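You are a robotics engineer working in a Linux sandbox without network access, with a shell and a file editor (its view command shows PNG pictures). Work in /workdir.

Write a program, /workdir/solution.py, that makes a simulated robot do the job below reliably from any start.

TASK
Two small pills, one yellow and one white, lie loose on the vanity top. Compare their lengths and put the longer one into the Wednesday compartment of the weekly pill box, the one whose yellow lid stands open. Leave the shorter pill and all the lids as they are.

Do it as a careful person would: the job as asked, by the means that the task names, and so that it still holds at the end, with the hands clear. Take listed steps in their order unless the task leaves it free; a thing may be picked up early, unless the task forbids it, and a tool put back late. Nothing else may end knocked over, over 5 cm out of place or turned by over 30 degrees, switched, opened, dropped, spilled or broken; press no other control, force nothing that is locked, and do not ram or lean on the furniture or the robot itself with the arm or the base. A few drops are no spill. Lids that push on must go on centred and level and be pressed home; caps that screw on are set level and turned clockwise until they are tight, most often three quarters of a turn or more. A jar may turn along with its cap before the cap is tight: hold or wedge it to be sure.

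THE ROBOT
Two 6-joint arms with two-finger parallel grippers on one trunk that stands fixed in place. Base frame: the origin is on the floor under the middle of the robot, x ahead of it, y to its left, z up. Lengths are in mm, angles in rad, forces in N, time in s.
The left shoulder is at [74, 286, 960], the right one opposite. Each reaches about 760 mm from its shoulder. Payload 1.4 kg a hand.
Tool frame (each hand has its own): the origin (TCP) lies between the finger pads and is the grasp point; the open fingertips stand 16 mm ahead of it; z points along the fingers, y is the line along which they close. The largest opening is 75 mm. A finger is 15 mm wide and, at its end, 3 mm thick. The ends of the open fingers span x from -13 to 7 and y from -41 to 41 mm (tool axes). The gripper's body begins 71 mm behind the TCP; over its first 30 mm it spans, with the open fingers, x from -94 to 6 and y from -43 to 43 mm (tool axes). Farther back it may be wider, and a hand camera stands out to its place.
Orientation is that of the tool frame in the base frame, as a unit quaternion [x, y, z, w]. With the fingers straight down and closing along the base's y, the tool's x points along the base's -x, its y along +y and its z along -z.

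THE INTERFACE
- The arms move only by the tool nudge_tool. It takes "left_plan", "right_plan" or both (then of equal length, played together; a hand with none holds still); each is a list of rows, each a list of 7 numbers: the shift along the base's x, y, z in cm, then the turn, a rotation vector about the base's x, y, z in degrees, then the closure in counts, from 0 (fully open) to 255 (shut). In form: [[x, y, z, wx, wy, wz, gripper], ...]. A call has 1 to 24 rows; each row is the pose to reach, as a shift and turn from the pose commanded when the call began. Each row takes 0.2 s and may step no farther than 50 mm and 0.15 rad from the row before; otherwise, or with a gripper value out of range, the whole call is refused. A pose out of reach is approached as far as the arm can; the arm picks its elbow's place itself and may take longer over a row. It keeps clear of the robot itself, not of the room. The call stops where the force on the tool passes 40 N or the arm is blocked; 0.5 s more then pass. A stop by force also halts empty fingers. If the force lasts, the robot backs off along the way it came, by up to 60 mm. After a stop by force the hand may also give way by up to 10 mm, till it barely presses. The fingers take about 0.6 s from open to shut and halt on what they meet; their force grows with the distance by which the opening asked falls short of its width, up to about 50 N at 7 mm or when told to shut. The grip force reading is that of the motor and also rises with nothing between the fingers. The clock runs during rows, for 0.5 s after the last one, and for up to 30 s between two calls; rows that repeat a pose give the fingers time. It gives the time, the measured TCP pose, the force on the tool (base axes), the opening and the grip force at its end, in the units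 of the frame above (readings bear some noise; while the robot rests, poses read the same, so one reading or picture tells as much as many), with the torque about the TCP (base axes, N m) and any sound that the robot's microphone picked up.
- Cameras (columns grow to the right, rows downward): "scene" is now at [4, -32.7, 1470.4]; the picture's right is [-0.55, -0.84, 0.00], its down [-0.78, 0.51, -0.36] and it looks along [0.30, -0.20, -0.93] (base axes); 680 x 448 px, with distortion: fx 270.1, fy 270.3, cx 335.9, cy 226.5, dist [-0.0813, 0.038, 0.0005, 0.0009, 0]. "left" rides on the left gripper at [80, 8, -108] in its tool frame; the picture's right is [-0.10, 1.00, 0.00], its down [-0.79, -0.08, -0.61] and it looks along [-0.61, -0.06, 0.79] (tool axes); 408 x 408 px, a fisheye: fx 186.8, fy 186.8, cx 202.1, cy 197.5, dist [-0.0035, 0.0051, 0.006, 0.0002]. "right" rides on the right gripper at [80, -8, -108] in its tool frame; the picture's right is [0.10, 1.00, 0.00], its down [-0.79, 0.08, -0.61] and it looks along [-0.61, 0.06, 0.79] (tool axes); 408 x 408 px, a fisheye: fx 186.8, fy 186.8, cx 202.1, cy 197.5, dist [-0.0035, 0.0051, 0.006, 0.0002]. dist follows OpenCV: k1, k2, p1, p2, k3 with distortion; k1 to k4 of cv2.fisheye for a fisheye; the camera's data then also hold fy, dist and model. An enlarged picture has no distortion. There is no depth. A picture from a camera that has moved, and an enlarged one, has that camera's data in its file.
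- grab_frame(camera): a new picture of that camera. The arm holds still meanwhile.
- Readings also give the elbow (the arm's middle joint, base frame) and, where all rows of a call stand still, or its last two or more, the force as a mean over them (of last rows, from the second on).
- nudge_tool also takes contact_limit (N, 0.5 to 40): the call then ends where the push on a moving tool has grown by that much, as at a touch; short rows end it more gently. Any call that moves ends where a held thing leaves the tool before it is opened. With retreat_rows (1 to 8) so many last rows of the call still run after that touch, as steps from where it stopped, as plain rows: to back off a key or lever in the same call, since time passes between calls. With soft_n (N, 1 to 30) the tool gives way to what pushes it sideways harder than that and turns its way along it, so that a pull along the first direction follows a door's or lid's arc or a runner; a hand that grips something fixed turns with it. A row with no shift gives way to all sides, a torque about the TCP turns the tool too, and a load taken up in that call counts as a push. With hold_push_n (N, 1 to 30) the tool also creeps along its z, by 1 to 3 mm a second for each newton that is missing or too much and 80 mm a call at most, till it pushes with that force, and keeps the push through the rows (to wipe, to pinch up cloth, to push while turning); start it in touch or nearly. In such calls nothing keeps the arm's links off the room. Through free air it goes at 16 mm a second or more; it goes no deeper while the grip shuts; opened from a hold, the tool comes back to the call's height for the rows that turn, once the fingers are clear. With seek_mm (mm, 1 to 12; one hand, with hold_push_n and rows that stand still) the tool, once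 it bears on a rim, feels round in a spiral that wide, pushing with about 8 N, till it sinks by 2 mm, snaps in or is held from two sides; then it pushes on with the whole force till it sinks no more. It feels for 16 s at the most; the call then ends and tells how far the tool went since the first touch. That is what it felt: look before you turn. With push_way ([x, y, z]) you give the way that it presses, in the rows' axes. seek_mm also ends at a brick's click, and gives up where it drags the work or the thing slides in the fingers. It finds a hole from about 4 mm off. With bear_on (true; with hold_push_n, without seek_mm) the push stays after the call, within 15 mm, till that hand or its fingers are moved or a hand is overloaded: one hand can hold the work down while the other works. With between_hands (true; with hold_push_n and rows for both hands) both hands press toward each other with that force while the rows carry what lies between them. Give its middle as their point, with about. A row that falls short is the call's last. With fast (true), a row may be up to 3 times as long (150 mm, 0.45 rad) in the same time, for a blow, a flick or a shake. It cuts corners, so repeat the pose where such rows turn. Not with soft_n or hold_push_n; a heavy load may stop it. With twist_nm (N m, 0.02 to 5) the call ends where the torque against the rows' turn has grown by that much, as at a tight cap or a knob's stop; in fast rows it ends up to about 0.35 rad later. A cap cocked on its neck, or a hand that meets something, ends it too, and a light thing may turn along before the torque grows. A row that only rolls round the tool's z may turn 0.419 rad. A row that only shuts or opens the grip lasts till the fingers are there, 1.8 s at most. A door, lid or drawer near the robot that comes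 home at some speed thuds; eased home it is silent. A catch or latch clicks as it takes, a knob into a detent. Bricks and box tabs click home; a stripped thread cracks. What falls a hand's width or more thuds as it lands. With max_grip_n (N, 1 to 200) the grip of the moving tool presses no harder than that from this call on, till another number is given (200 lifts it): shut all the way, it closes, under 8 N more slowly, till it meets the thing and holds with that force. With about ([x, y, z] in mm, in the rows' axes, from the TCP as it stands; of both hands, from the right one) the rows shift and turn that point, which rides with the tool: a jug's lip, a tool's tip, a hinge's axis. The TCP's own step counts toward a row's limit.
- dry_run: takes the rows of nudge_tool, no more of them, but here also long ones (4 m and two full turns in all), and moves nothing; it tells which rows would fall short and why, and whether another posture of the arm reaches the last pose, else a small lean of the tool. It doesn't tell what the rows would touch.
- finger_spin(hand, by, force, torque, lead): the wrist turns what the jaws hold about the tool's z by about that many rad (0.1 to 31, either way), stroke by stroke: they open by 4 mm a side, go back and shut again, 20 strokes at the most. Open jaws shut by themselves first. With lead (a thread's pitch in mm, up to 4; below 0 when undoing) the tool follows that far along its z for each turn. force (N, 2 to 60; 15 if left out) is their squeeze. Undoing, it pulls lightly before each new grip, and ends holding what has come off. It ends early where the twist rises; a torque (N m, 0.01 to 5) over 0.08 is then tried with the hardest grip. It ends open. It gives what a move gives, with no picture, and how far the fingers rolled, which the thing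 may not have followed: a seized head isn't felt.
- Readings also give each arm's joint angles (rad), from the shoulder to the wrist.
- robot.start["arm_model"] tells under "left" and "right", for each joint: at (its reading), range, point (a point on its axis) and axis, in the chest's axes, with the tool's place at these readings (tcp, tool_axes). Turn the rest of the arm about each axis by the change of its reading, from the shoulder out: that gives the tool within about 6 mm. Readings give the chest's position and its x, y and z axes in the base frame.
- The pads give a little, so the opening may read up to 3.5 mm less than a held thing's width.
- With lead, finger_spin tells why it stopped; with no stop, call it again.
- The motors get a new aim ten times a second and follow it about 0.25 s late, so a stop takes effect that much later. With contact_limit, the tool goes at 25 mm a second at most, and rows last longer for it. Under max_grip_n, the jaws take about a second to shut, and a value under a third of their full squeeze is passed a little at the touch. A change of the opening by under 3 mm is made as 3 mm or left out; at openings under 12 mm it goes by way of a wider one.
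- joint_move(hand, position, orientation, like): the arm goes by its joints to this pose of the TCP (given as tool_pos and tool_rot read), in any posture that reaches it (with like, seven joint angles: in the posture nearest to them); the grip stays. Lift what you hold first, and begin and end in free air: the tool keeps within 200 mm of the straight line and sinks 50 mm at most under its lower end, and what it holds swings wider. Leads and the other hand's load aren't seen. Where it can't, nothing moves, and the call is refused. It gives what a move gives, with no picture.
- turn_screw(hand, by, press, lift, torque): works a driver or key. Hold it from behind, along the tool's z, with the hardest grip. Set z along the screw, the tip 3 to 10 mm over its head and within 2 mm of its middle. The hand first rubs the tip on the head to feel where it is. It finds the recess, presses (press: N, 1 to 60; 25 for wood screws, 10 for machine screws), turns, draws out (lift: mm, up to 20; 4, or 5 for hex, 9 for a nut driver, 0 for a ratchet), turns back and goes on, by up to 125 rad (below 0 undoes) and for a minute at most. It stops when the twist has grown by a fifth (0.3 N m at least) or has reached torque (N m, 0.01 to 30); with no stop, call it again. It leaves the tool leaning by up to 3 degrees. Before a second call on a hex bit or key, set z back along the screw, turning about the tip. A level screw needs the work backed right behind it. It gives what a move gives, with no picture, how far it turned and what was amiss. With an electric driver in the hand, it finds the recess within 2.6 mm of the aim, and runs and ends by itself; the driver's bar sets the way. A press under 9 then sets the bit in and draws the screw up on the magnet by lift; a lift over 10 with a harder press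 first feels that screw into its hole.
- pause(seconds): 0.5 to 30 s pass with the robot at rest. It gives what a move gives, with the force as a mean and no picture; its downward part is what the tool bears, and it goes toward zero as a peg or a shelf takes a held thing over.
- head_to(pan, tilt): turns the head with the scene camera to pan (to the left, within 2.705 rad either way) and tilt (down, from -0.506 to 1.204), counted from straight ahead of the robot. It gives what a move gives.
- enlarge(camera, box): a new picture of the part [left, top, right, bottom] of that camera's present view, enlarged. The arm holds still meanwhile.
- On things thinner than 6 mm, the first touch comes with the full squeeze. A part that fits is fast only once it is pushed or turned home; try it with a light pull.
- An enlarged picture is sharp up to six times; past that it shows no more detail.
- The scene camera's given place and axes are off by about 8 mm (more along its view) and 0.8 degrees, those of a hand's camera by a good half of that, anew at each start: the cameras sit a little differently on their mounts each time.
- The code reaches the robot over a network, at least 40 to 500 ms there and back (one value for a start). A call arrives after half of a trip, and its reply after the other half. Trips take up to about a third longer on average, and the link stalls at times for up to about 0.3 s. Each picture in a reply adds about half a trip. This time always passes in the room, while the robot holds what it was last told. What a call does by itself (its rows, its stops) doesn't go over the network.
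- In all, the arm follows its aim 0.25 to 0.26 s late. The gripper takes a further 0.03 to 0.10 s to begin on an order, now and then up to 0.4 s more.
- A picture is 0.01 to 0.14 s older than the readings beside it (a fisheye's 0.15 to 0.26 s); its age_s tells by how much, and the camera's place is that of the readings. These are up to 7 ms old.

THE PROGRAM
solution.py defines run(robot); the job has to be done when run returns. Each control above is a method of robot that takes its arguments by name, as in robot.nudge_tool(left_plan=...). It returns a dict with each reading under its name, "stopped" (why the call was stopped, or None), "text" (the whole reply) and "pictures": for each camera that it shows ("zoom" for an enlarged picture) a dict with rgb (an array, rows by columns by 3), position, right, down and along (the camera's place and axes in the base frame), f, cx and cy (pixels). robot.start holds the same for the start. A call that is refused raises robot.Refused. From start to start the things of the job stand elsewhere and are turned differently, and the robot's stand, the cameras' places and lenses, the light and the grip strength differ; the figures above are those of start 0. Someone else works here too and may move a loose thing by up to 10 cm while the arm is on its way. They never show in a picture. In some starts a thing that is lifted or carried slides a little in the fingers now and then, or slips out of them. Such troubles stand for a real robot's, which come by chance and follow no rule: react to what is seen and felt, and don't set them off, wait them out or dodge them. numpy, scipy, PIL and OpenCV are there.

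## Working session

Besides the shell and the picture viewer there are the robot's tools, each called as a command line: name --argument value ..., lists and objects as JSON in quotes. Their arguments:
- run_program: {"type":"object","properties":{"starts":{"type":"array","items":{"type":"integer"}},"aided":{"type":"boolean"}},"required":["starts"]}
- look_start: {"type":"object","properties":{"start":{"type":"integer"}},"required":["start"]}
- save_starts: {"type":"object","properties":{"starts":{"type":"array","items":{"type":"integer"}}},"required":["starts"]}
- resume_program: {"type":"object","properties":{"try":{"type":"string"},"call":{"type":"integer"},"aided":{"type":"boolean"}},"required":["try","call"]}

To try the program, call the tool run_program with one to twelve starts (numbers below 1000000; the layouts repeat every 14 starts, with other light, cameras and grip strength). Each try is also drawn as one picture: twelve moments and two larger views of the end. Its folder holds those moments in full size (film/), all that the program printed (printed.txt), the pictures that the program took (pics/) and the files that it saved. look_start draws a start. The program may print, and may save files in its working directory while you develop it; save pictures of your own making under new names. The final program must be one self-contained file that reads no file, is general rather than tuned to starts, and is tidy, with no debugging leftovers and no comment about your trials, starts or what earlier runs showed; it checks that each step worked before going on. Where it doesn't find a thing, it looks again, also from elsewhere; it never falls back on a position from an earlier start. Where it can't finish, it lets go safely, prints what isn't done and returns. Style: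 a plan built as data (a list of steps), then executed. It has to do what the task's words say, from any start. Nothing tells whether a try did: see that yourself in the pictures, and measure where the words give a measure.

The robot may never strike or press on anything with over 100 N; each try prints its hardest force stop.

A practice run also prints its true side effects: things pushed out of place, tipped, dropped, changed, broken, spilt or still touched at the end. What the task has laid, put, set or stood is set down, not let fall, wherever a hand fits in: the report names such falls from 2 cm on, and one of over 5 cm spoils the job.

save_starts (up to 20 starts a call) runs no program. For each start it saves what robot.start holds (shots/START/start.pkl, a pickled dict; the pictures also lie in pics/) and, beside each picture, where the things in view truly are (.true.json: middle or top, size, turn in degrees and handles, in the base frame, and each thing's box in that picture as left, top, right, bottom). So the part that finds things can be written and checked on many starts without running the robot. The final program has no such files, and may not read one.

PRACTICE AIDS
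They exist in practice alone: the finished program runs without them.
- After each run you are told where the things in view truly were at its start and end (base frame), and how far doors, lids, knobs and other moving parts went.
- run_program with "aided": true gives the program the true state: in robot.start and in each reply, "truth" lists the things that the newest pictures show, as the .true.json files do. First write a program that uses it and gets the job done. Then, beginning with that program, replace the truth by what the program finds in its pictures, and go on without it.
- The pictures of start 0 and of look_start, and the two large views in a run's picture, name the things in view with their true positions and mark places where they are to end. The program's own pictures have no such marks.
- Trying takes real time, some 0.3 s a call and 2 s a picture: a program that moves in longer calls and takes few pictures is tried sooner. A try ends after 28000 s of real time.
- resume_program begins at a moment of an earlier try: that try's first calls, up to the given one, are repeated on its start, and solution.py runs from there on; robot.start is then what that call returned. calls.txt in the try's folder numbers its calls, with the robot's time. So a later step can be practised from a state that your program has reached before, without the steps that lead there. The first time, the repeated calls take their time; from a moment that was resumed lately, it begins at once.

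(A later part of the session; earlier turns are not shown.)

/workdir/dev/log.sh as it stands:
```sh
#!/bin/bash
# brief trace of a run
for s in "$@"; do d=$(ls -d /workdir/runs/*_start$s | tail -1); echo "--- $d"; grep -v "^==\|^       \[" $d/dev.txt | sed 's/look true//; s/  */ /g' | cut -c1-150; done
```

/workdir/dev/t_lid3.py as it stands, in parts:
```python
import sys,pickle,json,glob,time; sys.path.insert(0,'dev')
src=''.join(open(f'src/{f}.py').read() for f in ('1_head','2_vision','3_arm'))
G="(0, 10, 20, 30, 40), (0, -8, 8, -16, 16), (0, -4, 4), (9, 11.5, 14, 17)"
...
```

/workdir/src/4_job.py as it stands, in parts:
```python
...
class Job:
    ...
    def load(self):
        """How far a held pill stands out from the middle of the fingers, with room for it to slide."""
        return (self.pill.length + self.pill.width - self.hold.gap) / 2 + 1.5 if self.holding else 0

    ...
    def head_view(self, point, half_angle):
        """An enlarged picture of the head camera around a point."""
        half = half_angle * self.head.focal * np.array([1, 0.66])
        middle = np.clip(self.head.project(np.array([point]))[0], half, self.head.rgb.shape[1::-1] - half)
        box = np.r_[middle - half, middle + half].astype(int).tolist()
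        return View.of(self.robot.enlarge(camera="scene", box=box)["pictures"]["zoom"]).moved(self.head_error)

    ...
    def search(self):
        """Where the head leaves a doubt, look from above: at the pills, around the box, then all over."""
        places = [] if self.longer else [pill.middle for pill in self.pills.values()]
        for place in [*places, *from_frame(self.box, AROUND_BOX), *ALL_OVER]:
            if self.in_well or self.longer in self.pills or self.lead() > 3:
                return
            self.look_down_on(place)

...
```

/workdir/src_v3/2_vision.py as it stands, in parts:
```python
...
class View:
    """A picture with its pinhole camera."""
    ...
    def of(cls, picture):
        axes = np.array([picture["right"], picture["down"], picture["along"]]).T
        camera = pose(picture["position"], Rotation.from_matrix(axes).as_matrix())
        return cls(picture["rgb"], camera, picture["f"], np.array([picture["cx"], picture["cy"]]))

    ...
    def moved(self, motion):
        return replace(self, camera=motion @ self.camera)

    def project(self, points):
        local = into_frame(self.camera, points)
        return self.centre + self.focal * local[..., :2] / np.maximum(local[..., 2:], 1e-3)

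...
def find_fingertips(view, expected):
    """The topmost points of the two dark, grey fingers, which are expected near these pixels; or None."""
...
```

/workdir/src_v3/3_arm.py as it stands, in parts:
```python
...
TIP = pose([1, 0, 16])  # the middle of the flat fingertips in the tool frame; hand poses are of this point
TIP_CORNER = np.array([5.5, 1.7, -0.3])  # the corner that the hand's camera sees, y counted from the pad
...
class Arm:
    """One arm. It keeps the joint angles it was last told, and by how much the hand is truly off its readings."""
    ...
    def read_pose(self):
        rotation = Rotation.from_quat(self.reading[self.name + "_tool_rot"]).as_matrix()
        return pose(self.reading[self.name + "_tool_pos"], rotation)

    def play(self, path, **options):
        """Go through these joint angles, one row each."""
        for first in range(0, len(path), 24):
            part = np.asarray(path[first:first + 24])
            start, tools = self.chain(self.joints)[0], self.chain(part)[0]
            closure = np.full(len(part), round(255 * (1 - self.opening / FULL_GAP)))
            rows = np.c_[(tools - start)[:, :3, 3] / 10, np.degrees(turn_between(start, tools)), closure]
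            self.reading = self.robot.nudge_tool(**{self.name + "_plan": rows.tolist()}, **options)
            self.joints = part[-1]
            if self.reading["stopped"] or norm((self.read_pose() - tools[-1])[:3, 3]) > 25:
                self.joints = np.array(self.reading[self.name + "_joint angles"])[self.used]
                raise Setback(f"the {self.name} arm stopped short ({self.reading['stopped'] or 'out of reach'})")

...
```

```bash
cd /workdir && dev/log.sh 787974; d=$(ls -d runs/*_start171227|tail -1); sed 's/look true//; s/  */ /g' $d/dev.txt | cut -c1-150 | grep -v '^==' | head -48
```

```text
--- /workdir/runs/035_start787974
 box [465.7 30.8] -91.9 ['w [ 462.3 -101. 803. ] h75 8.2x7.8', 'y [ 447.5 -152.5 803. ] h20 15.5x8.3'] head [ 4.5 0.3 -6.8]
 right hold [ 447.5 -152.5 800. ] [-160.3 0. 0. ] in box [-68.4 0. 0. ] gap 8.3 open 16.3 score 15.2
 tips [ 4.8 2.7 -0.8]
 #25 grip 16.3 -> 17.2 0.0
 #26 [ 468.5 -169.1 888.4] miss [ 21.6 -16.4 3. ] 1.9 vs [-14.1 -22.8 -88.4] gap 17.2 box [467.7 30.4] -92.2
 #29 [ 446.2 -153. 883.9] miss [-0.6 -0.2 0.5] 0.5 vs [ 1.9 0.1 -83.9] gap 17.2 box [467.4 30.5] -92.2
 #32 [ 447.6 -153.3 831.8] miss [-0.1 -1.4 -0.3] 0.3 vs [ 0.6 -1. -31.8] gap 17.2 box [466.3 33. ] -91.5
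 #34 [ 446.9 -152.8 812.2] miss [ 0.1 -0.5 -0.5] 0.3 vs [ 0.9 -0.3 -12.2] gap 17.2 box [465.9 33.1] -91.2
 right hold [ 447.5 -152.2 800. ] [-157.7 0. 0. ] in box [-66.5 0. 0. ] gap 8.3 open 16.3 score 15.2
 #36 [ 448.7 -152.8 802.8] miss [ 0.2 -0.4 0.3] 0.7 vs [-0.9 -1. -2.8] gap 17.2 box [466.1 32.8] -91.5
 #39 [ 449.2 -150.2 802.8] miss [0.2 0.7 0.1] 0.2 vs [-2.3 1.2 -2.8] gap 17.2 box [466.8 32.8] -91.9
 #42 [ 448.6 -152.9 802.8] miss [-0. -0.4 0. ] 0.2 vs [-0.7 -1.1 -2.8] gap 17.2 box [466.7 33.1] -91.8
 #46 [ 448.8 -152.1 803.1] miss [-0.1 -0.2 -0.1] 0.1 vs [-1.2 -0.4 -3.1] gap 17.2 box [466.4 32.8] -91.6
 #49 [ 448.7 -151.9 802.9] miss [-0.2 0.4 -0. ] 0.2 vs [-1.2 -0.2 -2.9] gap 17.2 box [465.3 33.5] -90.9
 SETBACK the fingertips do not get down beside the pill
 box [468.2 33.7] -92.0 ['w [464.7 -97.8 803. ] h69 8.2x7.8', 'y [ 449.8 -149.3 803. ] h21 15.5x8.3'] head [ 5.5 0.3 -8.3]
 right hold [ 449.8 -149.3 800. ] [-159.4 0. 0. ] in box [-67.4 0. 0. ] gap 8.3 open 16.3 score 15.2
 #67 [ 450.8 -145.2 884. ] miss [1.7 4.5 0.7] 0.6 vs [ -2.3 3.6 -84. ] gap 17.2 box [469.6 34.7] -92.2
 #70 [ 450.9 -150.1 830.9] miss [ 0.3 -0.9 -0.6] 0.3 vs [ -0.4 -1.3 -30.9] gap 17.2 box [468.7 36.6] -91.4
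 #73 [ 450. -149.9 814.4] miss [ 0.3 -0.3 0. ] 0.3 vs [ 0.3 -0.8 -14.4] gap 17.2 box [468.5 36.4] -91.4
 right hold [ 449.9 -148.9 800. ] [-157.6 0. 0. ] in box [-66.2 0. 0. ] gap 8.3 open 16.3 score 15.2
 #75 [ 450. -149. 803.] miss [-0.3 -0.1 0.1] 0.4 vs [-0.1 -0.2 -3. ] gap 17.2 box [469. 36.2] -91.8
 #78 [ 450. -148.6 803.1] miss [-0.1 0.4 -0. ] 0.2 vs [-0.2 0.2 -3.1] gap 17.2 box [468.3 36.4] -91.4
 #81 [ 450.5 -149. 803. ] miss [ 0.3 0.1 -0. ] 0.3 vs [-0.6 -0.3 -3. ] gap 17.2 box [468.9 36.2] -91.7
 #85 [ 450.9 -149.8 803. ] miss [ 0. -0.8 -0.3] 0.2 vs [-0.6 -1.2 -3. ] gap 17.2 box [469.3 36.3] -92.0
 #88 [ 450.7 -149.3 802.9] miss [0.1 0.1 0. ] 0.1 vs [-0.6 -0.6 -2.9] gap 17.2 box [468.4 36.1] -91.5
 SETBACK the fingertips do not get down beside the pill
 box [625.7 -37.5] 115.0 ['w [513.8 -3.2 803. ] h85 8.3x7.6', 'y [522.6 218. 803. ] h56 15.6x7.9'] head [ 16.2 -1. -18. ]
 left hold [523.2 219. 800.8] [-123.6 8. 0. ] in box [121.3 8. 0. ] gap 7.9 open 15.9 score 15.0
 tips [-1.5 1.7 -5.9]
 #26 grip 15.9 -> 17.0 0.1
 #27 [546.2 211.1 886.2] miss [23.3 -7.1 -0.3] 4.5 vs [-18. -23.4 -83.7] gap 17.0 box -
 ['y [522.5 218. 803. ] h60 15.6x7.9']
 #30 [522.6 218.9 884.2] miss [ 0.1 0.1 -0.5] 0.3 vs [-11.3 0.3 -82.6] gap 17.0 box -
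 ['y [522.4 218. 803. ] h60 15.6x7.9']
 #33 [521.7 219.2 831.4] miss [0.6 0.1 0.4] 0.5 vs [ -3.7 1.2 -30.4] gap 17.0 box -
 ['y [522.6 218.2 803. ] h60 15.6x7.9']
 #35 [523.2 219.1 815.2] miss [ 0.5 -0.2 -0.1] 0.5 vs [ -1.9 -0.1 -14.2] gap 17.0 box -
 ['y [522.6 218.2 803. ] h58 15.6x7.9']
 left hold [523.2 219.3 800.8] [-121.6 8. 0. ] in box [123.3 8. 0. ] gap 7.9 open 15.9 score 15.0
 #37 [523.4 218.7 800.8] miss [-0.1 -0.6 0.3] 0.2 vs [ 0.4 -0.4 -0. ] gap 17.0 box -
 #38 grip 0.0 -> 6.4 9.6
 SETBACK that is a stretch for the left hand, which passes the pill to the other
 #40 grip 0.0 -> 6.4 9.3
 #44 [449.7 9.8 835.5] miss [-1. 8.2 -1.5] 0.3 vs [-11.7 5.4 -33.4] gap 6.4
 #47 [449. 0.2 820.3] miss [-1.2 -1.1 -0.5] 0.8 vs [ -1.1 0.9 -19.5] gap 6.4 box -
 #49 grip 14.4 -> 14.4 0.3
 box [626.7 -35.3] 115.0 ['w [515. -1. 803.] h103 8.3x7.6', 'y [450.1 3.4 803. ] h56 15.6x7.9'] head [ 17. -1.3 -18.9]
 left hold [450.1 3.4 800. ] [-123.6 0. 0. ] in box [121.4 0. 0. ] gap 7.9 open 15.9 score 15.2
 #68 grip 15.9 -> 14.4 0.1
 #69 [450.5 5.5 884.7] miss [ 0.5 2.5 -0.3] 0.2 vs [ -2.1 0.9 -84.7] gap 14.4 box [626.7 -35. ] 115.0
 ['w [515. -0.4 803. ] h114 8.3x7.6', 'y [450.1 3.3 803. ] h57 15.6x7.9']
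 #72 [451.7 4.3 833.6] miss [1.3 0.7 0.4] 0.4 vs [ -1.6 -0.8 -33.6] gap 14.4 box [625.4 -34.9] 114.7
 ['w [515. -0.4 803. ] h120 8.3x7.6', 'y [450.2 3.6 803. ] h58 15.6x7.9']
 #74 [449.8 3.7 814.4] miss [-0.2 -0.1 -0.1] 0.4 vs [ 0.1 0.3 -14.4] gap 14.4 box -
 ['w [515.1 -0.4 803. ] h113 8.3x7.6', 'y [450.4 3.5 803. ] h57 15.6x7.9']
 left hold [450.4 3.5 800. ] [-122.8 0. 0. ] in box [122.5 0. 0. ] gap 7.9 open 15.9 score 15.2
 #76 [451.1 2.9 800. ] miss [ 0.5 0.4 -0. ] 0.4 vs [ 0.1 -0.9 -0. ] gap 14.4 box -
 #77 grip 0.0 -> 6.6 9.9
 #86 [617.1 -41.4 837.8] miss [-6.4 -2.8 -3. ] 0.5 vs [-11.7 -7.3 -20.1] gap 6.6 box [627.5 -36.3] 114.8
 !#87 left None ['left hand out of reach, approached as far as the arm can: row 6 (row 6: joint 3 at its end (1 is at the shoulder); short by 3.0 mm a
 #91 [622.6 -35.7 832.2] miss [-2.6 5.2 -6.6] 4.8 vs [ -6.1 -2.9 -15.7] gap 6.6 box [627.4 -36.3] 114.8
 !#92 left None ['left hand out of reach, approached as far as the arm can: row 4 (row 4: the arm is stretched; short by 9.0 mm and 0.017 rad)'] [591.
 #95 [625.9 -43. 849.2] miss [-0.2 -4.1 7.1] 1.9 vs [-20.6 -1.8 -26.8] gap 6.6 box [627.5 -36.3] 114.8
 !#96 left None ['left hand out of reach, approached as far as the arm can: row 2 (row 2: the arm is stretched; short by 9.0 mm and 0.017 rad)'] [591.
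 !#100 left None ['left hand out of reach, approached as far as the arm can: row 2 (row 2: the arm is stretched; short by 9.0 mm and 0.017 rad)'] [593
 #102 [627. -34.6 841.6] miss [ 0.9 1.4 -0.5] 0.8 vs [-10.5 1.7 -22.7] gap 6.6 box [626.9 -35.5] 114.8
 !#106 left None ['left hand out of reach, approached as far as the arm can: row 3 (row 3: the arm is stretched; short by 14.0 mm and 0.052 rad)'] [59
 #109 [631.5 -32. 829.5] miss [ 2.5 3.6 -0.6] 1.5 vs [ -4.9 3.9 -11. ] gap 6.6 box [626.5 -34.8] 114.9
 #116 [623.5 -37.1 829.9] miss [ 0.2 -0.2 -2.8] 0.3 vs [ -6.9 -1.3 -11.7] gap 6.6 box [626.4 -34.8] 114.8
 #123 [626.2 -36.1 832.4] miss [-0.7 0.4 -0.7] 0.3 vs [ -8.4 0.1 -13.4] gap 6.6 box [626.3 -34.8] 114.8
 #127 [622.9 -39.6 834.8] miss [-1.5 -3. 2.6] 0.6 vs [-11.3 -1.9 -15.2] gap 6.6 box [626.5 -35.1] 114.8
 !#132 left None ['left hand out of reach, approached as far as the arm can: row 9 (row 9: the arm is stretched; short by 10.0 mm and 0.017 rad)'] [58
 #134 [618.9 -36.7 833.7] miss [-3. -1.9 -2.6] 1.1 vs [ -6.7 -3.9 -17.2] gap 6.6 box [626.3 -34.8] 114.8
 #141 [627.6 -31.8 836.1] miss [2.4 0.2 4.2] 0.7 vs [ -7.5 4.5 -17.2] gap 6.6 box [625.9 -34.5] 114.8
```

```bash
cd /workdir && echo "out of reach:"; grep -c "out of reach" runs/*/dev.txt | grep -v ":0"; cat > dev/t_touch.py <<'EOF'
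import glob,re,numpy as np
out=[]
for f in sorted(glob.glob('runs/*/dev.txt')):
    L=open(f).read().split('\n'); tips=None
    for i,l in enumerate(L):
        if l.strip().startswith('tips'): tips=l.strip()
        if l.startswith('== pick it up'):
            for m in L[i+1:i+3]:
                g=re.search(r'vs \[([^\]]*)\]',m)
                if g: out.append((-float(g.group(1).split()[2]),f.split('/')[1],tips)); break
out.sort()
print(len(out),np.percentile([o[0] for o in out],[0,5,25,50,75,95,100]).round(1))
for o in out[:4]+out[-10:]: print(o)
EOF
python3 dev/t_touch.py; cat > dev/t_tips.py <<'EOF'
import sys,pickle,glob
exec(''.join(open(f'src/{f}.py').read() for f in ('1_head','2_vision','3_arm')))
np.set_printoptions(linewidth=200,suppress=True,precision=1)
class Rb: pass
rows=[]
for s in sys.argv[1:]:
    d=sorted(glob.glob(f'runs/*_start{s}/log.pkl'))[-1]; L=pickle.load(open(d,'rb')); rb=Rb(); rb.start=L[0][2]; S=[]; ims=[]
    for k,kw,r in L[1:]:
        if k=='nudge_tool': last=r
        if k=='enlarge' and kw['camera']!='scene' and len(S)<3:
            arm=Arm(rb,kw['camera']); arm.reading=last
            view=View.of(r['pictures']['zoom']).moved(np.linalg.inv(arm.read_pose()@TIP))
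            c=(TIP_CORNER+[0,arm.gap/2,0])*[[1,-1,1],[1,1,1]]; px=find_fingertips(view,view.project(c)); S.append((view,c,px))
            for p in px:
                x,y=p.round().astype(int); im=cv2.resize(view.rgb[y-25:y+25,x-25:x+25],None,fx=5,fy=5,interpolation=cv2.INTER_NEAREST).copy()
                cv2.circle(im,(int((p[0]-x+25.5)*5),int((p[1]-y+25.5)*5)),3,(255,0,0),-1); cv2.putText(im,f'{s} {arm.gap}',(4,16),0,.5,(0,0,255),2); ims.append(im)
    fit=least_squares(lambda o:np.ravel([v.project(c+o)-p for v,c,p in S]),np.zeros(3),loss='cauchy',f_scale=2)
    print(s,'f',S[0][0].focal,S[0][0].rgb.shape,'fit',fit.x,'res',fit.fun)
    rows.append(np.hstack(ims))
cv2.imwrite('pics/tips.png',np.vstack(rows)[...,::-1])
EOF
python3 dev/t_tips.py 787974 171227 105
```

```text
out of reach:
runs/035_start171227/dev.txt:6
73 [-0.2  0.   0.3  0.9  1.2  2.   3. ]
(-0.2, '022_start39', 'tips [-4.7 -4.   3. ]')
(-0.1, '023_start58', 'tips [10.1 -0.1  0.2]')
(0.0, '021_start37', 'tips [-0.6  3.1 -6.6]')
(-0.0, '024_start47', 'tips [1.3 3.1 6.5]')
(1.5, '023_start57', 'tips [ 5.2  2.7 -4.6]')
(1.5, '026_start53', 'tips [ 3.7  2.9 -1.8]')
(1.5, '026_start57', 'tips [ 5.1  3.  -4.6]')
(1.6, '025_start57', 'tips [ 5.2  2.6 -4.8]')
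(1.7, '023_start53', 'tips [ 3.7  2.7 -1.9]')
(1.8, '026_start57', 'tips [ 5.1  3.  -4.6]')
(2.2, '021_start42', 'tips [-2.8  4.2  5.3]')
(2.2, '022_start44', 'tips [-0.9 -0.8  2. ]')
(2.8, '035_start787974', 'tips [ 4.8  2.7 -0.8]')
(3.0, '035_start787974', 'tips [ 4.8  2.7 -0.8]')
787974 f 439.9 (408, 408, 3) fit [ 4.8  2.7 -0.8] res [ 0.8  0.8  1.   0.5  0.1  0.1  0.1 -0.4 -1.2 -0.4 -1.  -0.7]
171227 f 439.9 (408, 408, 3) fit [-1.5  1.7 -5.9] res [-0.4 -1.2 -0.6 -0.  -0.4 -0.9  0.1  0.5  0.6  0.4  0.8  1. ]
105 f 439.9 (408, 408, 3) fit [0.1 4.  5.9] res [ 0.2 -0.2  0.1  0.5  0.   0.2  0.1 -0.  -0.2 -0.6 -0.2  0.1]
```

View /workdir/pics/tips.png

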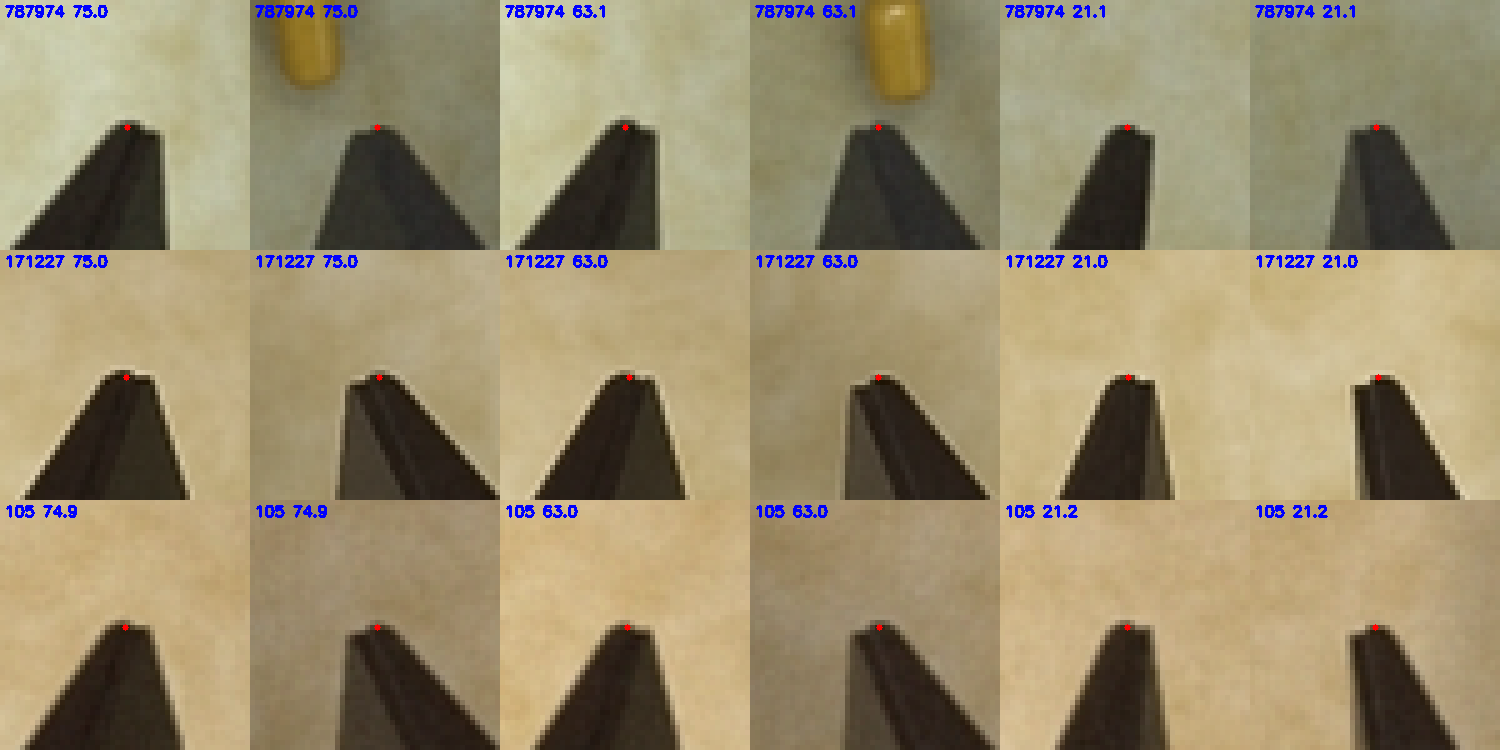

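```bash
cd /workdir && ls && wc -l src/*.py && cat src/1_head.py && cat src/3_arm.py
```

```text
__pycache__
dev
final_v1.py
final_v2.py
pics
runs
shots
solution.py
src
src_v1
src_v2
src_v3
start0
   73 src/1_head.py
  405 src/2_vision.py
  341 src/3_arm.py
  359 src/4_job.py
 1178 total
"""Put the longer of two pills into the open Wednesday well of a weekly pill box.

The head camera draws a chart of the counter with the box and the pills on it. The arm's own
readings are too coarse for a pill, so the hand finds its true pose on that chart by matching the
counter's marbling in its own camera. Lengths are in mm; poses are 4 x 4 matrices.
"""
from contextlib import suppress
from dataclasses import dataclass, replace
from itertools import cycle

import cv2
import numpy as np
from scipy.optimize import least_squares, minimize
from scipy.spatial.transform import Rotation

# The counter, and the part of it that is charted.
COUNTER = 800.0
CHART_LOW, CHART_HIGH = np.array([220.0, -440.0]), np.array([780.0, 440.0])
FARTHEST = 680.0  # no hand gets down to the counter beyond this x
PIXEL = 0.5

# The pill box in its own frame: the origin is on the counter under the middle of the open well,
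# x runs from Monday to Sunday and y toward the hinges.
DAY_PITCH = 26.0
LID_HUES = {-2: 358, -1: 29, 1: 130, 2: 198, 3: 243, 4: 294}  # shut lids, by place in the row
LID_HALF_WIDTH, LID_FRONT, LID_BACK = 12.3, -21.0, 21.0
LID_MIDDLE, LID_TOP, RIM, WELL_FLOOR = 24.0, 25.0, 22.0, 3.0
WELL_HALF = np.array([12.0, 19.5])
BOX_LOW, BOX_HIGH = np.array([-67.0, -25.0]), np.array([119.0, 23.0])
OPEN_LID_HINGE, OPEN_LID_EDGE = np.array([20.0, 23.0]), np.array([43.5, 64.0])  # (y, z)

PILL_MIDDLE = 3.0  # over what it lies on


class Setback(Exception):
    """A step did not work out; the job has to be taken up again."""


# ---------------------------------------------------------------- geometry

def pose(position, rotation=np.eye(3)):
    position = np.asarray(position, float)
    result = np.zeros(np.broadcast_shapes(position.shape[:-1], rotation.shape[:-2]) + (4, 4))
    result[..., :3, :3], result[..., :3, 3], result[..., 3, 3] = rotation, position, 1
    return result


def flat_pose(x, y, yaw):
    return pose([x, y, COUNTER], Rotation.from_euler("z", yaw).as_matrix())


def from_frame(frame, points):
    return points @ frame[..., :3, :3].swapaxes(-1, -2) + frame[..., None, :3, 3]


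def into_frame(frame, points):
    return (points - frame[..., None, :3, 3]) @ frame[..., :3, :3]


def turn_between(start, end):
    """The rotation vector, in base axes, that turns one pose into another."""
    return Rotation.from_matrix(end[..., :3, :3] @ start[..., :3, :3].swapaxes(-1, -2)).as_rotvec()


def norm(vectors):
    return np.linalg.norm(vectors, axis=-1)


def combinations(*values):
    """Every combination of the values, one per row."""
    return np.stack(np.meshgrid(*values, indexing="ij"), -1).reshape(-1, len(values)).astype(float)


# ---------------------------------------------------------------- the arms

TIP = pose([1, 0, 16])  # the middle of the flat fingertips in the tool frame; hand poses are of this point
TIP_CORNER = np.array([5.5, 1.7, -0.3])  # the corner that the hand's camera sees, y counted from the pad
FULL_GAP, GRIP_FORCE = 75.0, 7.0
STICTION = np.array([5, 15, 14, 10, 7, 6]) / 1000  # how far a joint may stick short of its aim, in rad
ELBOW_ROOM = np.array([0.1, 0.1, 0.5, 0.1, 0.15, 0.12])  # kept to the ends of the joints' ranges
RADIUS = 150.0  # weighs a turn against a shift


def raised(hands, height):
    """The hands drawn up in the plane of their fingers."""
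    across = hands[..., :3, 1]
    up = [0, 0, 1] - across * across[..., 2:]
    return pose(hands[..., :3, 3] + up / up[..., 2:] * np.asarray(height)[..., None], hands[..., :3, :3])


class Arm:
    """One arm. It keeps the joint angles it was last told, and by how much the hand is truly off its readings."""

    def __init__(self, robot, name):
        self.robot, self.name, self.reading = robot, name, robot.start
        model, chest = robot.start["arm_model"][name], np.array(robot.start["chest position"])
        self.used = np.ptp(model["range"], axis=1) > 0
        self.home, self.limits, pivots, axes = (np.array(model[key])[self.used]
                                                for key in ("at", "range", "point", "axis"))
        self.pivots, self.axes = pivots + chest, axes / norm(axes)[:, None]
        self.tool = pose(model["tcp"] + chest, Rotation.from_matrix(np.transpose(model["tool_axes"])).as_matrix())
        self.lens = View.of(robot.start["pictures"][name])
        self.joints, self.opening = self.home.copy(), FULL_GAP
        self.bend, self.shift = np.zeros(6), np.zeros(3)
        self.tip = None

    # -- kinematics

    def chain(self, joints):
        """The tool's pose at these joint angles, and every joint's axis with a point on it."""
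        frame, axes, pivots = np.eye(4), [], []
        for turn, axis, pivot in zip(np.moveaxis(joints - self.home, -1, 0), self.axes, self.pivots):
            rotation = Rotation.from_rotvec(turn[..., None] * axis).as_matrix()
            frame = frame @ pose(pivot - rotation @ pivot, rotation)
            axes.append(frame[..., :3, :3] @ axis)
            pivots.append(frame[..., :3, :3] @ pivot + frame[..., :3, 3])
        return frame @ self.tool, np.stack(axes, -2), np.stack(pivots, -2)

    def forward(self, joints):
        """The hand's true pose at these joint angles, and its Jacobian."""
        tool, axes, pivots = self.chain(joints + self.bend)
        hand = tool @ TIP
        jacobian = np.concatenate([np.cross(axes, hand[..., None, :3, 3] - pivots), RADIUS * axes], -1)
        return pose(self.shift) @ hand, jacobian.swapaxes(-1, -2)

    @property
    def pose(self):
        """Where the hand truly is: where it was told to go, and as far off that as the readings show."""
        lag = (self.read_pose() - self.chain(self.joints)[0])[:3, 3]
        return pose(lag) @ self.forward(self.joints)[0]

    @property
    def gap(self):
        return self.reading[self.name + "_finger_gap"]

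    def inverse(self, goals, seed=None):
        """Joint angles that come nearest to the goals, and by how much they miss."""
        def solve(jacobian, error):
            across = jacobian.swapaxes(-1, -2)
            return np.linalg.solve(across @ jacobian + 100 * np.eye(6), across @ error[..., None])[..., 0]

        low, high = (self.limits + np.outer(ELBOW_ROOM / 2, [1, -1])).T
        joints = np.broadcast_to(self.home if seed is None else seed, goals.shape[:-2] + (6,))
        for _ in range(25):
            reached, jacobian = self.forward(joints)
            error = np.concatenate([(goals - reached)[..., :3, 3], RADIUS * turn_between(reached, goals)], -1)
            free = np.where(solve(jacobian, error) < 0, joints > low, joints < high)
            step = solve(jacobian * free[..., None, :], error)
            step *= 0.5 / np.maximum(abs(step).max(-1, keepdims=True), 0.5)
            joints = np.clip(joints + step, low, high)
            if abs(step).max() < 1e-4:
                break
        return joints, norm(error)

    def strain(self, goals):
        """0 where the goals are reached with ease, up to 1 at the ends of the joints' ranges, else infinite."""
        joints, miss = self.inverse(goals)
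        room = np.minimum(joints - self.limits[:, 0], self.limits[:, 1] - joints) - ELBOW_ROOM / 2
        return np.where(miss < 0.5, np.clip(1 - room / 0.35, 0, 1).max(-1) ** 2, np.inf)

    def above(self, hand, height):
        """The hand drawn up by that height; where the arm is too short for that, it leans toward the shoulder."""
        place, rotation = raised(hand, height)[:3, 3], hand[:3, :3]
        axis = np.cross(place - self.pivots[0], [0, 0, 1])
        leans = Rotation.from_rotvec(np.outer(np.radians(np.arange(0, 41, 2)), axis / norm(axis))).as_matrix()
        hands = pose(place, leans @ rotation)
        return hands[np.isfinite(self.strain(hands)).argmax()]

    def line(self, start, goal, stride):
        """Joint angles that take the fingertips straight from the start angles to a goal pose."""
        end = self.inverse(goal)[0]
        first, last = self.forward(np.array([start, end]))[0][:, :3, 3]
        count = int(max(norm(last - first) / stride, abs(end - start).sum() / 0.1)) + 1
        share = np.linspace(0, 1, count + 1)[1:, None]
        joints = start + share * (end - start)
        return self.inverse(pose(first + share * (last - first), self.forward(joints)[0][:, :3, :3]), joints)[0]

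    # -- moving

    def read_pose(self):
        rotation = Rotation.from_quat(self.reading[self.name + "_tool_rot"]).as_matrix()
        return pose(self.reading[self.name + "_tool_pos"], rotation)

    def play(self, path, **options):
        """Go through these joint angles, one row each."""
        for first in range(0, len(path), 24):
            part = np.asarray(path[first:first + 24])
            start, tools = self.chain(self.joints)[0], self.chain(part)[0]
            closure = np.full(len(part), round(255 * (1 - self.opening / FULL_GAP)))
            rows = np.c_[(tools - start)[:, :3, 3] / 10, np.degrees(turn_between(start, tools)), closure]
            self.reading = self.robot.nudge_tool(**{self.name + "_plan": rows.tolist()}, **options)
            self.joints = part[-1]
            if self.reading["stopped"] or norm((self.read_pose() - tools[-1])[:3, 3]) > 25:
                self.joints = np.array(self.reading[self.name + "_joint angles"])[self.used]
                raise Setback(f"the {self.name} arm stopped short ({self.reading['stopped'] or 'out of reach'})")

    def move(self, goal, stride=20):
        self.play(self.line(self.joints, goal, stride))

    def miss(self, goal):
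        """The hand's distance from the goal; height counts half, and a turn counts at the fingers' edge."""
        return norm((goal - self.pose)[:3, 3] * [1, 1, 0.5]) + 10 * norm(turn_between(self.pose, goal))

    def ease(self, goal, within=np.inf):
        """Go a short way and come to rest there: the joints quiver, ever less, so that none sticks far off."""
        aim, signs = goal, combinations(*[(1, -1)] * 6)
        for _ in range(6):
            path = self.line(self.joints, aim, 4)
            quiver = STICTION * signs[norm((signs * STICTION) @ self.forward(path[-1])[1][:3].T).argmin()]
            sizes = np.r_[np.full(len(path) - 1, 1.5), np.linspace(1.8, 0.2, 12), 0]
            path = path[np.minimum(np.arange(len(sizes)), len(path) - 1)]
            self.play(path + np.outer(sizes * (-1) ** np.arange(len(sizes)), quiver))
            if self.miss(goal) < within:
                return
            aim = pose(np.clip(0.3 * (goal - self.pose)[:3, 3], -1, 1)) @ aim

    def grip(self, opening):
        self.opening = opening
        self.play([self.joints] * 4, max_grip_n=GRIP_FORCE)

    # -- seeing

    def picture(self, half_angle, upward):
        middle, half = self.lens.centre - [0, upward * self.lens.focal], half_angle * self.lens.focal
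        box = np.r_[middle - half, middle + half].round().astype(int).tolist()
        return View.of(self.robot.enlarge(camera=self.name, box=box)["pictures"]["zoom"])

    def find_own_tips(self):
        """Measure where the fingertips are in the hand's camera, which never sits quite as given."""
        sights = []
        for opening in (FULL_GAP, 64, 20):
            self.grip(opening)
            view = self.picture(0.4, 0.08).moved(np.linalg.inv(self.read_pose() @ TIP))
            corners = (TIP_CORNER + [0, self.gap / 2, 0]) * [[1, -1, 1], [1, 1, 1]]
            pixels = find_fingertips(view, view.project(corners))
            if pixels is None:
                return False
            sights.append((view, corners, pixels))

        def misfit(offset):
            return np.ravel([view.project(corners + offset) - pixels for view, corners, pixels in sights])

        fit = least_squares(misfit, np.zeros(3), loss="cauchy", f_scale=2)
        if (norm(fit.fun.reshape(-1, 2)) < 3).sum() >= 5 and norm(fit.x) < 22:
            self.tip = TIP @ pose(fit.x)
        return self.tip is not None

    def look(self, chart):
        """A picture of the hand's camera, placed on the chart, and the hand's true pose."""
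        hand = self.read_pose() @ (TIP if self.tip is None else self.tip)
        for half_angle, upward in ((0.6, 0.2), (0.7, 0.25)):
            view = self.picture(half_angle, upward).moved(self.pose @ np.linalg.inv(hand))
            placed = chart.locate(view, 20) or chart.locate(view, 65)
            if placed:
                true = placed.camera @ np.linalg.inv(view.camera) @ self.pose
                if norm(turn_between(self.pose, true)) < 0.3:
                    return placed, true
        raise Setback(f"the {self.name} hand cannot tell where it is over the counter")

    def learn(self, true):
        """Take the hand's true pose into account from now on: its turn as a bend of the wrist, the rest as a shift."""
        for _ in range(3):
            reached, jacobian = self.forward(self.joints)
            self.bend[3:] += np.linalg.solve(jacobian[3:, 3:], RADIUS * turn_between(reached, true))
        self.shift += (true - self.pose)[:3, 3]


# ---------------------------------------------------------------- planning

RELEASE_OPENING = 4.0  # how far the fingers part to let go
LID_BERTH = 6.0  # kept from the open lid where the arm's reach allows
SKIM, BERTH = COUNTER + 18, 11.0  # a travelling hand's least height, and its distance from things


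def hand_rotation(yaw, pitch, roll):
    """Fingers down with the camera toward the yaw, then leant toward the camera and sideways (degrees)."""
    angles = np.stack(np.broadcast_arrays(yaw, pitch, roll), -1)
    return Rotation.from_euler("ZYX", angles, degrees=True).as_matrix() @ np.diag([1.0, -1, -1])


def clearance(hands, gap, points, load=0):
    """How far each hand stays from the points. A held pill stands out to half-length load."""
    gaps = np.broadcast_to(gap, len(hands))[:, None]
    result = []
    for part in np.array_split(np.arange(len(hands)), len(hands) // 200 + 1):
        x, y, z = np.moveaxis(into_frame(hands[part], points).astype(np.float32), -1, 0)
        y, up = abs(y), -z
        thickness = np.interp(up, [0, 10, 20, 30, 87], [3, 5, 6.5, 8, 31])
        fingers = [z, x - 6, -(x + 6 + 0.93 * up) / 1.37, y - gaps[part] / 2 - thickness, up - 87]
        pill = [z - 1, abs(x) - load, y - gaps[part] / 2, up - 7]
        body = [abs(x + 45) - 50, y - 50, 87 - up]
        camera = [abs(x - 50) - 47, y - 26, 106 - up]
        solids = [np.maximum.reduce(faces) for faces in (fingers, pill, body, camera)]
        result.append(np.minimum.reduce(solids).min(-1, initial=50))
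    return np.concatenate(result)


def box_points():
    """Points on the box that a hand from above would meet first, in the box's frame."""
    def outline(low, high, height, step):
        xs, ys = (np.linspace(a, b, int((b - a) / step) + 2) for a, b in zip(low, high))
        return np.r_[combinations(xs, ys[[0, -1]], [height]), combinations(xs[[0, -1]], ys, [height])]

    beside = DAY_PITCH - LID_HALF_WIDTH
    parts = [outline(-WELL_HALF, WELL_HALF, height, 2.5) for height in (RIM, RIM - 7, RIM - 14)]
    for left, right in ((BOX_LOW[0], -beside), (beside, BOX_HIGH[0])):
        parts.append(outline([left, BOX_LOW[1]], [right, BOX_HIGH[1]], LID_TOP, 3.5))
        parts.append(combinations(np.arange(left + 4, right, 8), [-14, -5, 5, 14], [LID_TOP]))
    parts.append(combinations(np.arange(-12, 13, 3), [LID_FRONT], [RIM]))
    return np.concatenate(parts + [open_lid()])


def pill_points(pill):
    """Points over a pill's outline."""
    angles = np.linspace(0, 2 * np.pi, 20, endpoint=False)
    outline = np.c_[np.cos(angles), np.sin(angles), np.ones(20)]
    outline *= [(pill.length + 1) / 2, (pill.width + 1) / 2, PILL_MIDDLE]
    turn = Rotation.from_euler("z", pill.heading).as_matrix()
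    return from_frame(pose(pill.middle, turn), np.r_[outline, [[0, 0, PILL_MIDDLE]]])


@dataclass
class Hold:
    """A pose of the hand at a pill: the fingers' gap on it, the gap to open to, and how good that is."""
    pose: np.ndarray
    gap: float
    opening: float
    score: float


def best_of(arm, hands, scores, height, like):
    """The best of the hands that the arm reaches, also from that height above; None if there is none."""
    if like is not None:
        scores = scores - 2 * norm(turn_between(like, hands))
    order = np.argsort(-scores)[:np.isfinite(scores).sum()]
    best, top = None, -np.inf
    for part in np.array_split(order, len(order) // 300 + 1):
        if len(part) == 0 or scores[part[0]] <= top:
            break
        total = scores[part] - 4 * np.maximum(arm.strain(hands[part]), arm.strain(raised(hands[part], height)))
        if total.max() > top:
            best, top = part[total.argmax()], total.max()
    return best, top


def plan_pinch(arm, pill, obstacles, like=None):
    """The best way to pinch the pill: across if there is room, else by its ends."""
    flip, skew, pitch, roll, offset, air = combinations(
        (0, 180), (0, -12, 12, -25, 25, 90), (0, 8, 16, 24, 32, 40), (0, -7, 7), (0, -2.5, 2.5), (2.5, 4)).T
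    rotation = hand_rotation(np.degrees(pill.heading) + flip + skew, pitch, roll)
    gap = np.where(skew == 90, pill.length, pill.width)
    opening = pill.width + (pill.length - pill.width) * abs(np.sin(np.radians(skew))) + 2 * air
    hands = pose(pill.middle, rotation) @ pose(np.outer(offset + np.minimum(pitch, 30) / 9, [-1, 0, 0]))
    lowest = hands[:, 2, 3] - 6 * abs(hands[:, 2, 0]) - (opening / 2 + 3) * abs(hands[:, 2, 1])
    hands = hands @ pose(np.outer((pill.middle[2] - PILL_MIDDLE - lowest) / hands[:, 2, 2], [0, 0, 1]))
    near = obstacles[(norm(obstacles - pill.middle) < 170) & (obstacles[:, 2] > pill.middle[2] - PILL_MIDDLE + 1)]
    clear = np.minimum(*(clearance(raised(hands, height), opening, near) for height in (0, 25)))
    scores = (3 * np.minimum(clear, 2) + 0.4 * np.minimum(clear, 8) + 1.5 * air - (pitch / 20) ** 2 - 0.35 * abs(roll)
              - np.where(skew == 90, 4.5, 0.1 * abs(skew)) - 0.5 * abs(offset) * (1 + pitch / 15))
    best, score = best_of(arm, hands, np.where(clear > 0.8, scores, -np.inf), 40, like)
    return None if best is None else Hold(hands[best], gap[best], opening[best], score)


def plan_release(arm, box, gap, load, like=None):
    """The best way to let go of a pill in the well: as deep as leaves the fingers some air."""
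    yaw, pitch, roll, offset, height = combinations(
        np.arange(0, 360, 10), (0, 10, 20, 30, 35, 40), (0, -8, 8, -16, 16), (0, -2, 2, -4, 4), (9, 11.5, 14, 17)).T
    rotation = hand_rotation(yaw, pitch, roll)
    middle = rotation @ [-0.465, 0, -1]
    lean = middle / middle[:, 2:] * 0.7 * (RIM - height)[:, None] * [1, 1, 0]
    hands = pose(np.c_[0 * offset, offset, height] - lean, rotation)
    points = box_points()
    points = points[(abs(points[:, 0]) < 40) | (points[:, 2] > LID_TOP)]
    opening = gap + RELEASE_OPENING
    clear = clearance(hands, opening, points, load)
    scores = (3 * np.minimum(clear, 2) + 0.3 * np.minimum(clear, 4) - 0.4 * height
              - 0.03 * pitch - 0.08 * abs(roll) - 0.1 * abs(offset))
    scores[clear < 0.4] = -np.inf
    fair = np.isfinite(scores)
    scores[fair] -= 0.6 * np.maximum(8 - clearance(raised(hands[fair], 28), opening, points, load), 0)
    scores[fair] -= 1.5 * np.maximum(LID_BERTH - clearance(hands[fair], opening, open_lid(), load), 0)
    best, score = best_of(arm, box @ hands, scores, 30, like)
    return None if best is None else Hold(box @ hands[best], gap, opening, score)


def plan_vantage(arm, point, obstacles):
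    """A pose from which the hand's camera looks down on the point as steeply as the arm allows."""
    rotation = hand_rotation(*combinations(np.arange(0, 360, 20), (-15, 0, 15, 30, 45), (-20, 0, 20)).T)
    sight = rotation @ [-0.3, 0, 0.95]
    hands = pose(point - 250 * sight - rotation @ [79, 0, -124], rotation)
    clear = (hands[:, 2, 3] > COUNTER + 90) & (clearance(hands, FULL_GAP, obstacles) > 2 * BERTH)
    best, _ = best_of(arm, hands, np.where(clear, -30 * sight[:, 2], -np.inf), 0, arm.pose)
    return None if best is None else hands[best]


def plan_route(arm, goal, gap, obstacles, load=0):
    """Waypoints to a place over the goal: level for as far as that is clear, then over what is in the way."""
    def level(hand, height):
        return arm.above(hand, height - hand[2, 3])

    def sweep(start, end):
        hands = np.r_[[start], arm.forward(arm.line(arm.inverse(start)[0], end, 6))[0]]
        return hands, clearance(hands, gap, obstacles, load)

    start = level(arm.pose, np.clip(arm.pose[2, 3], SKIM, COUNTER + 130))
    hands, clear = sweep(start, level(goal, start[2, 3]))
    stop = hands[max(np.argmax(np.r_[clear < 2 * BERTH, True]) - 1, 0)]
    for height in max(start[2, 3], goal[2, 3]) + np.arange(0, 120, 6):
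        _, clear = sweep(level(stop, height), level(goal, height))
        if clear.min() >= min(BERTH, clear[0] - 0.5, clear[-1] - 0.5):
            return [start, stop, level(stop, height), level(goal, height)]
    raise Setback("there is no clear way for the hand")
```

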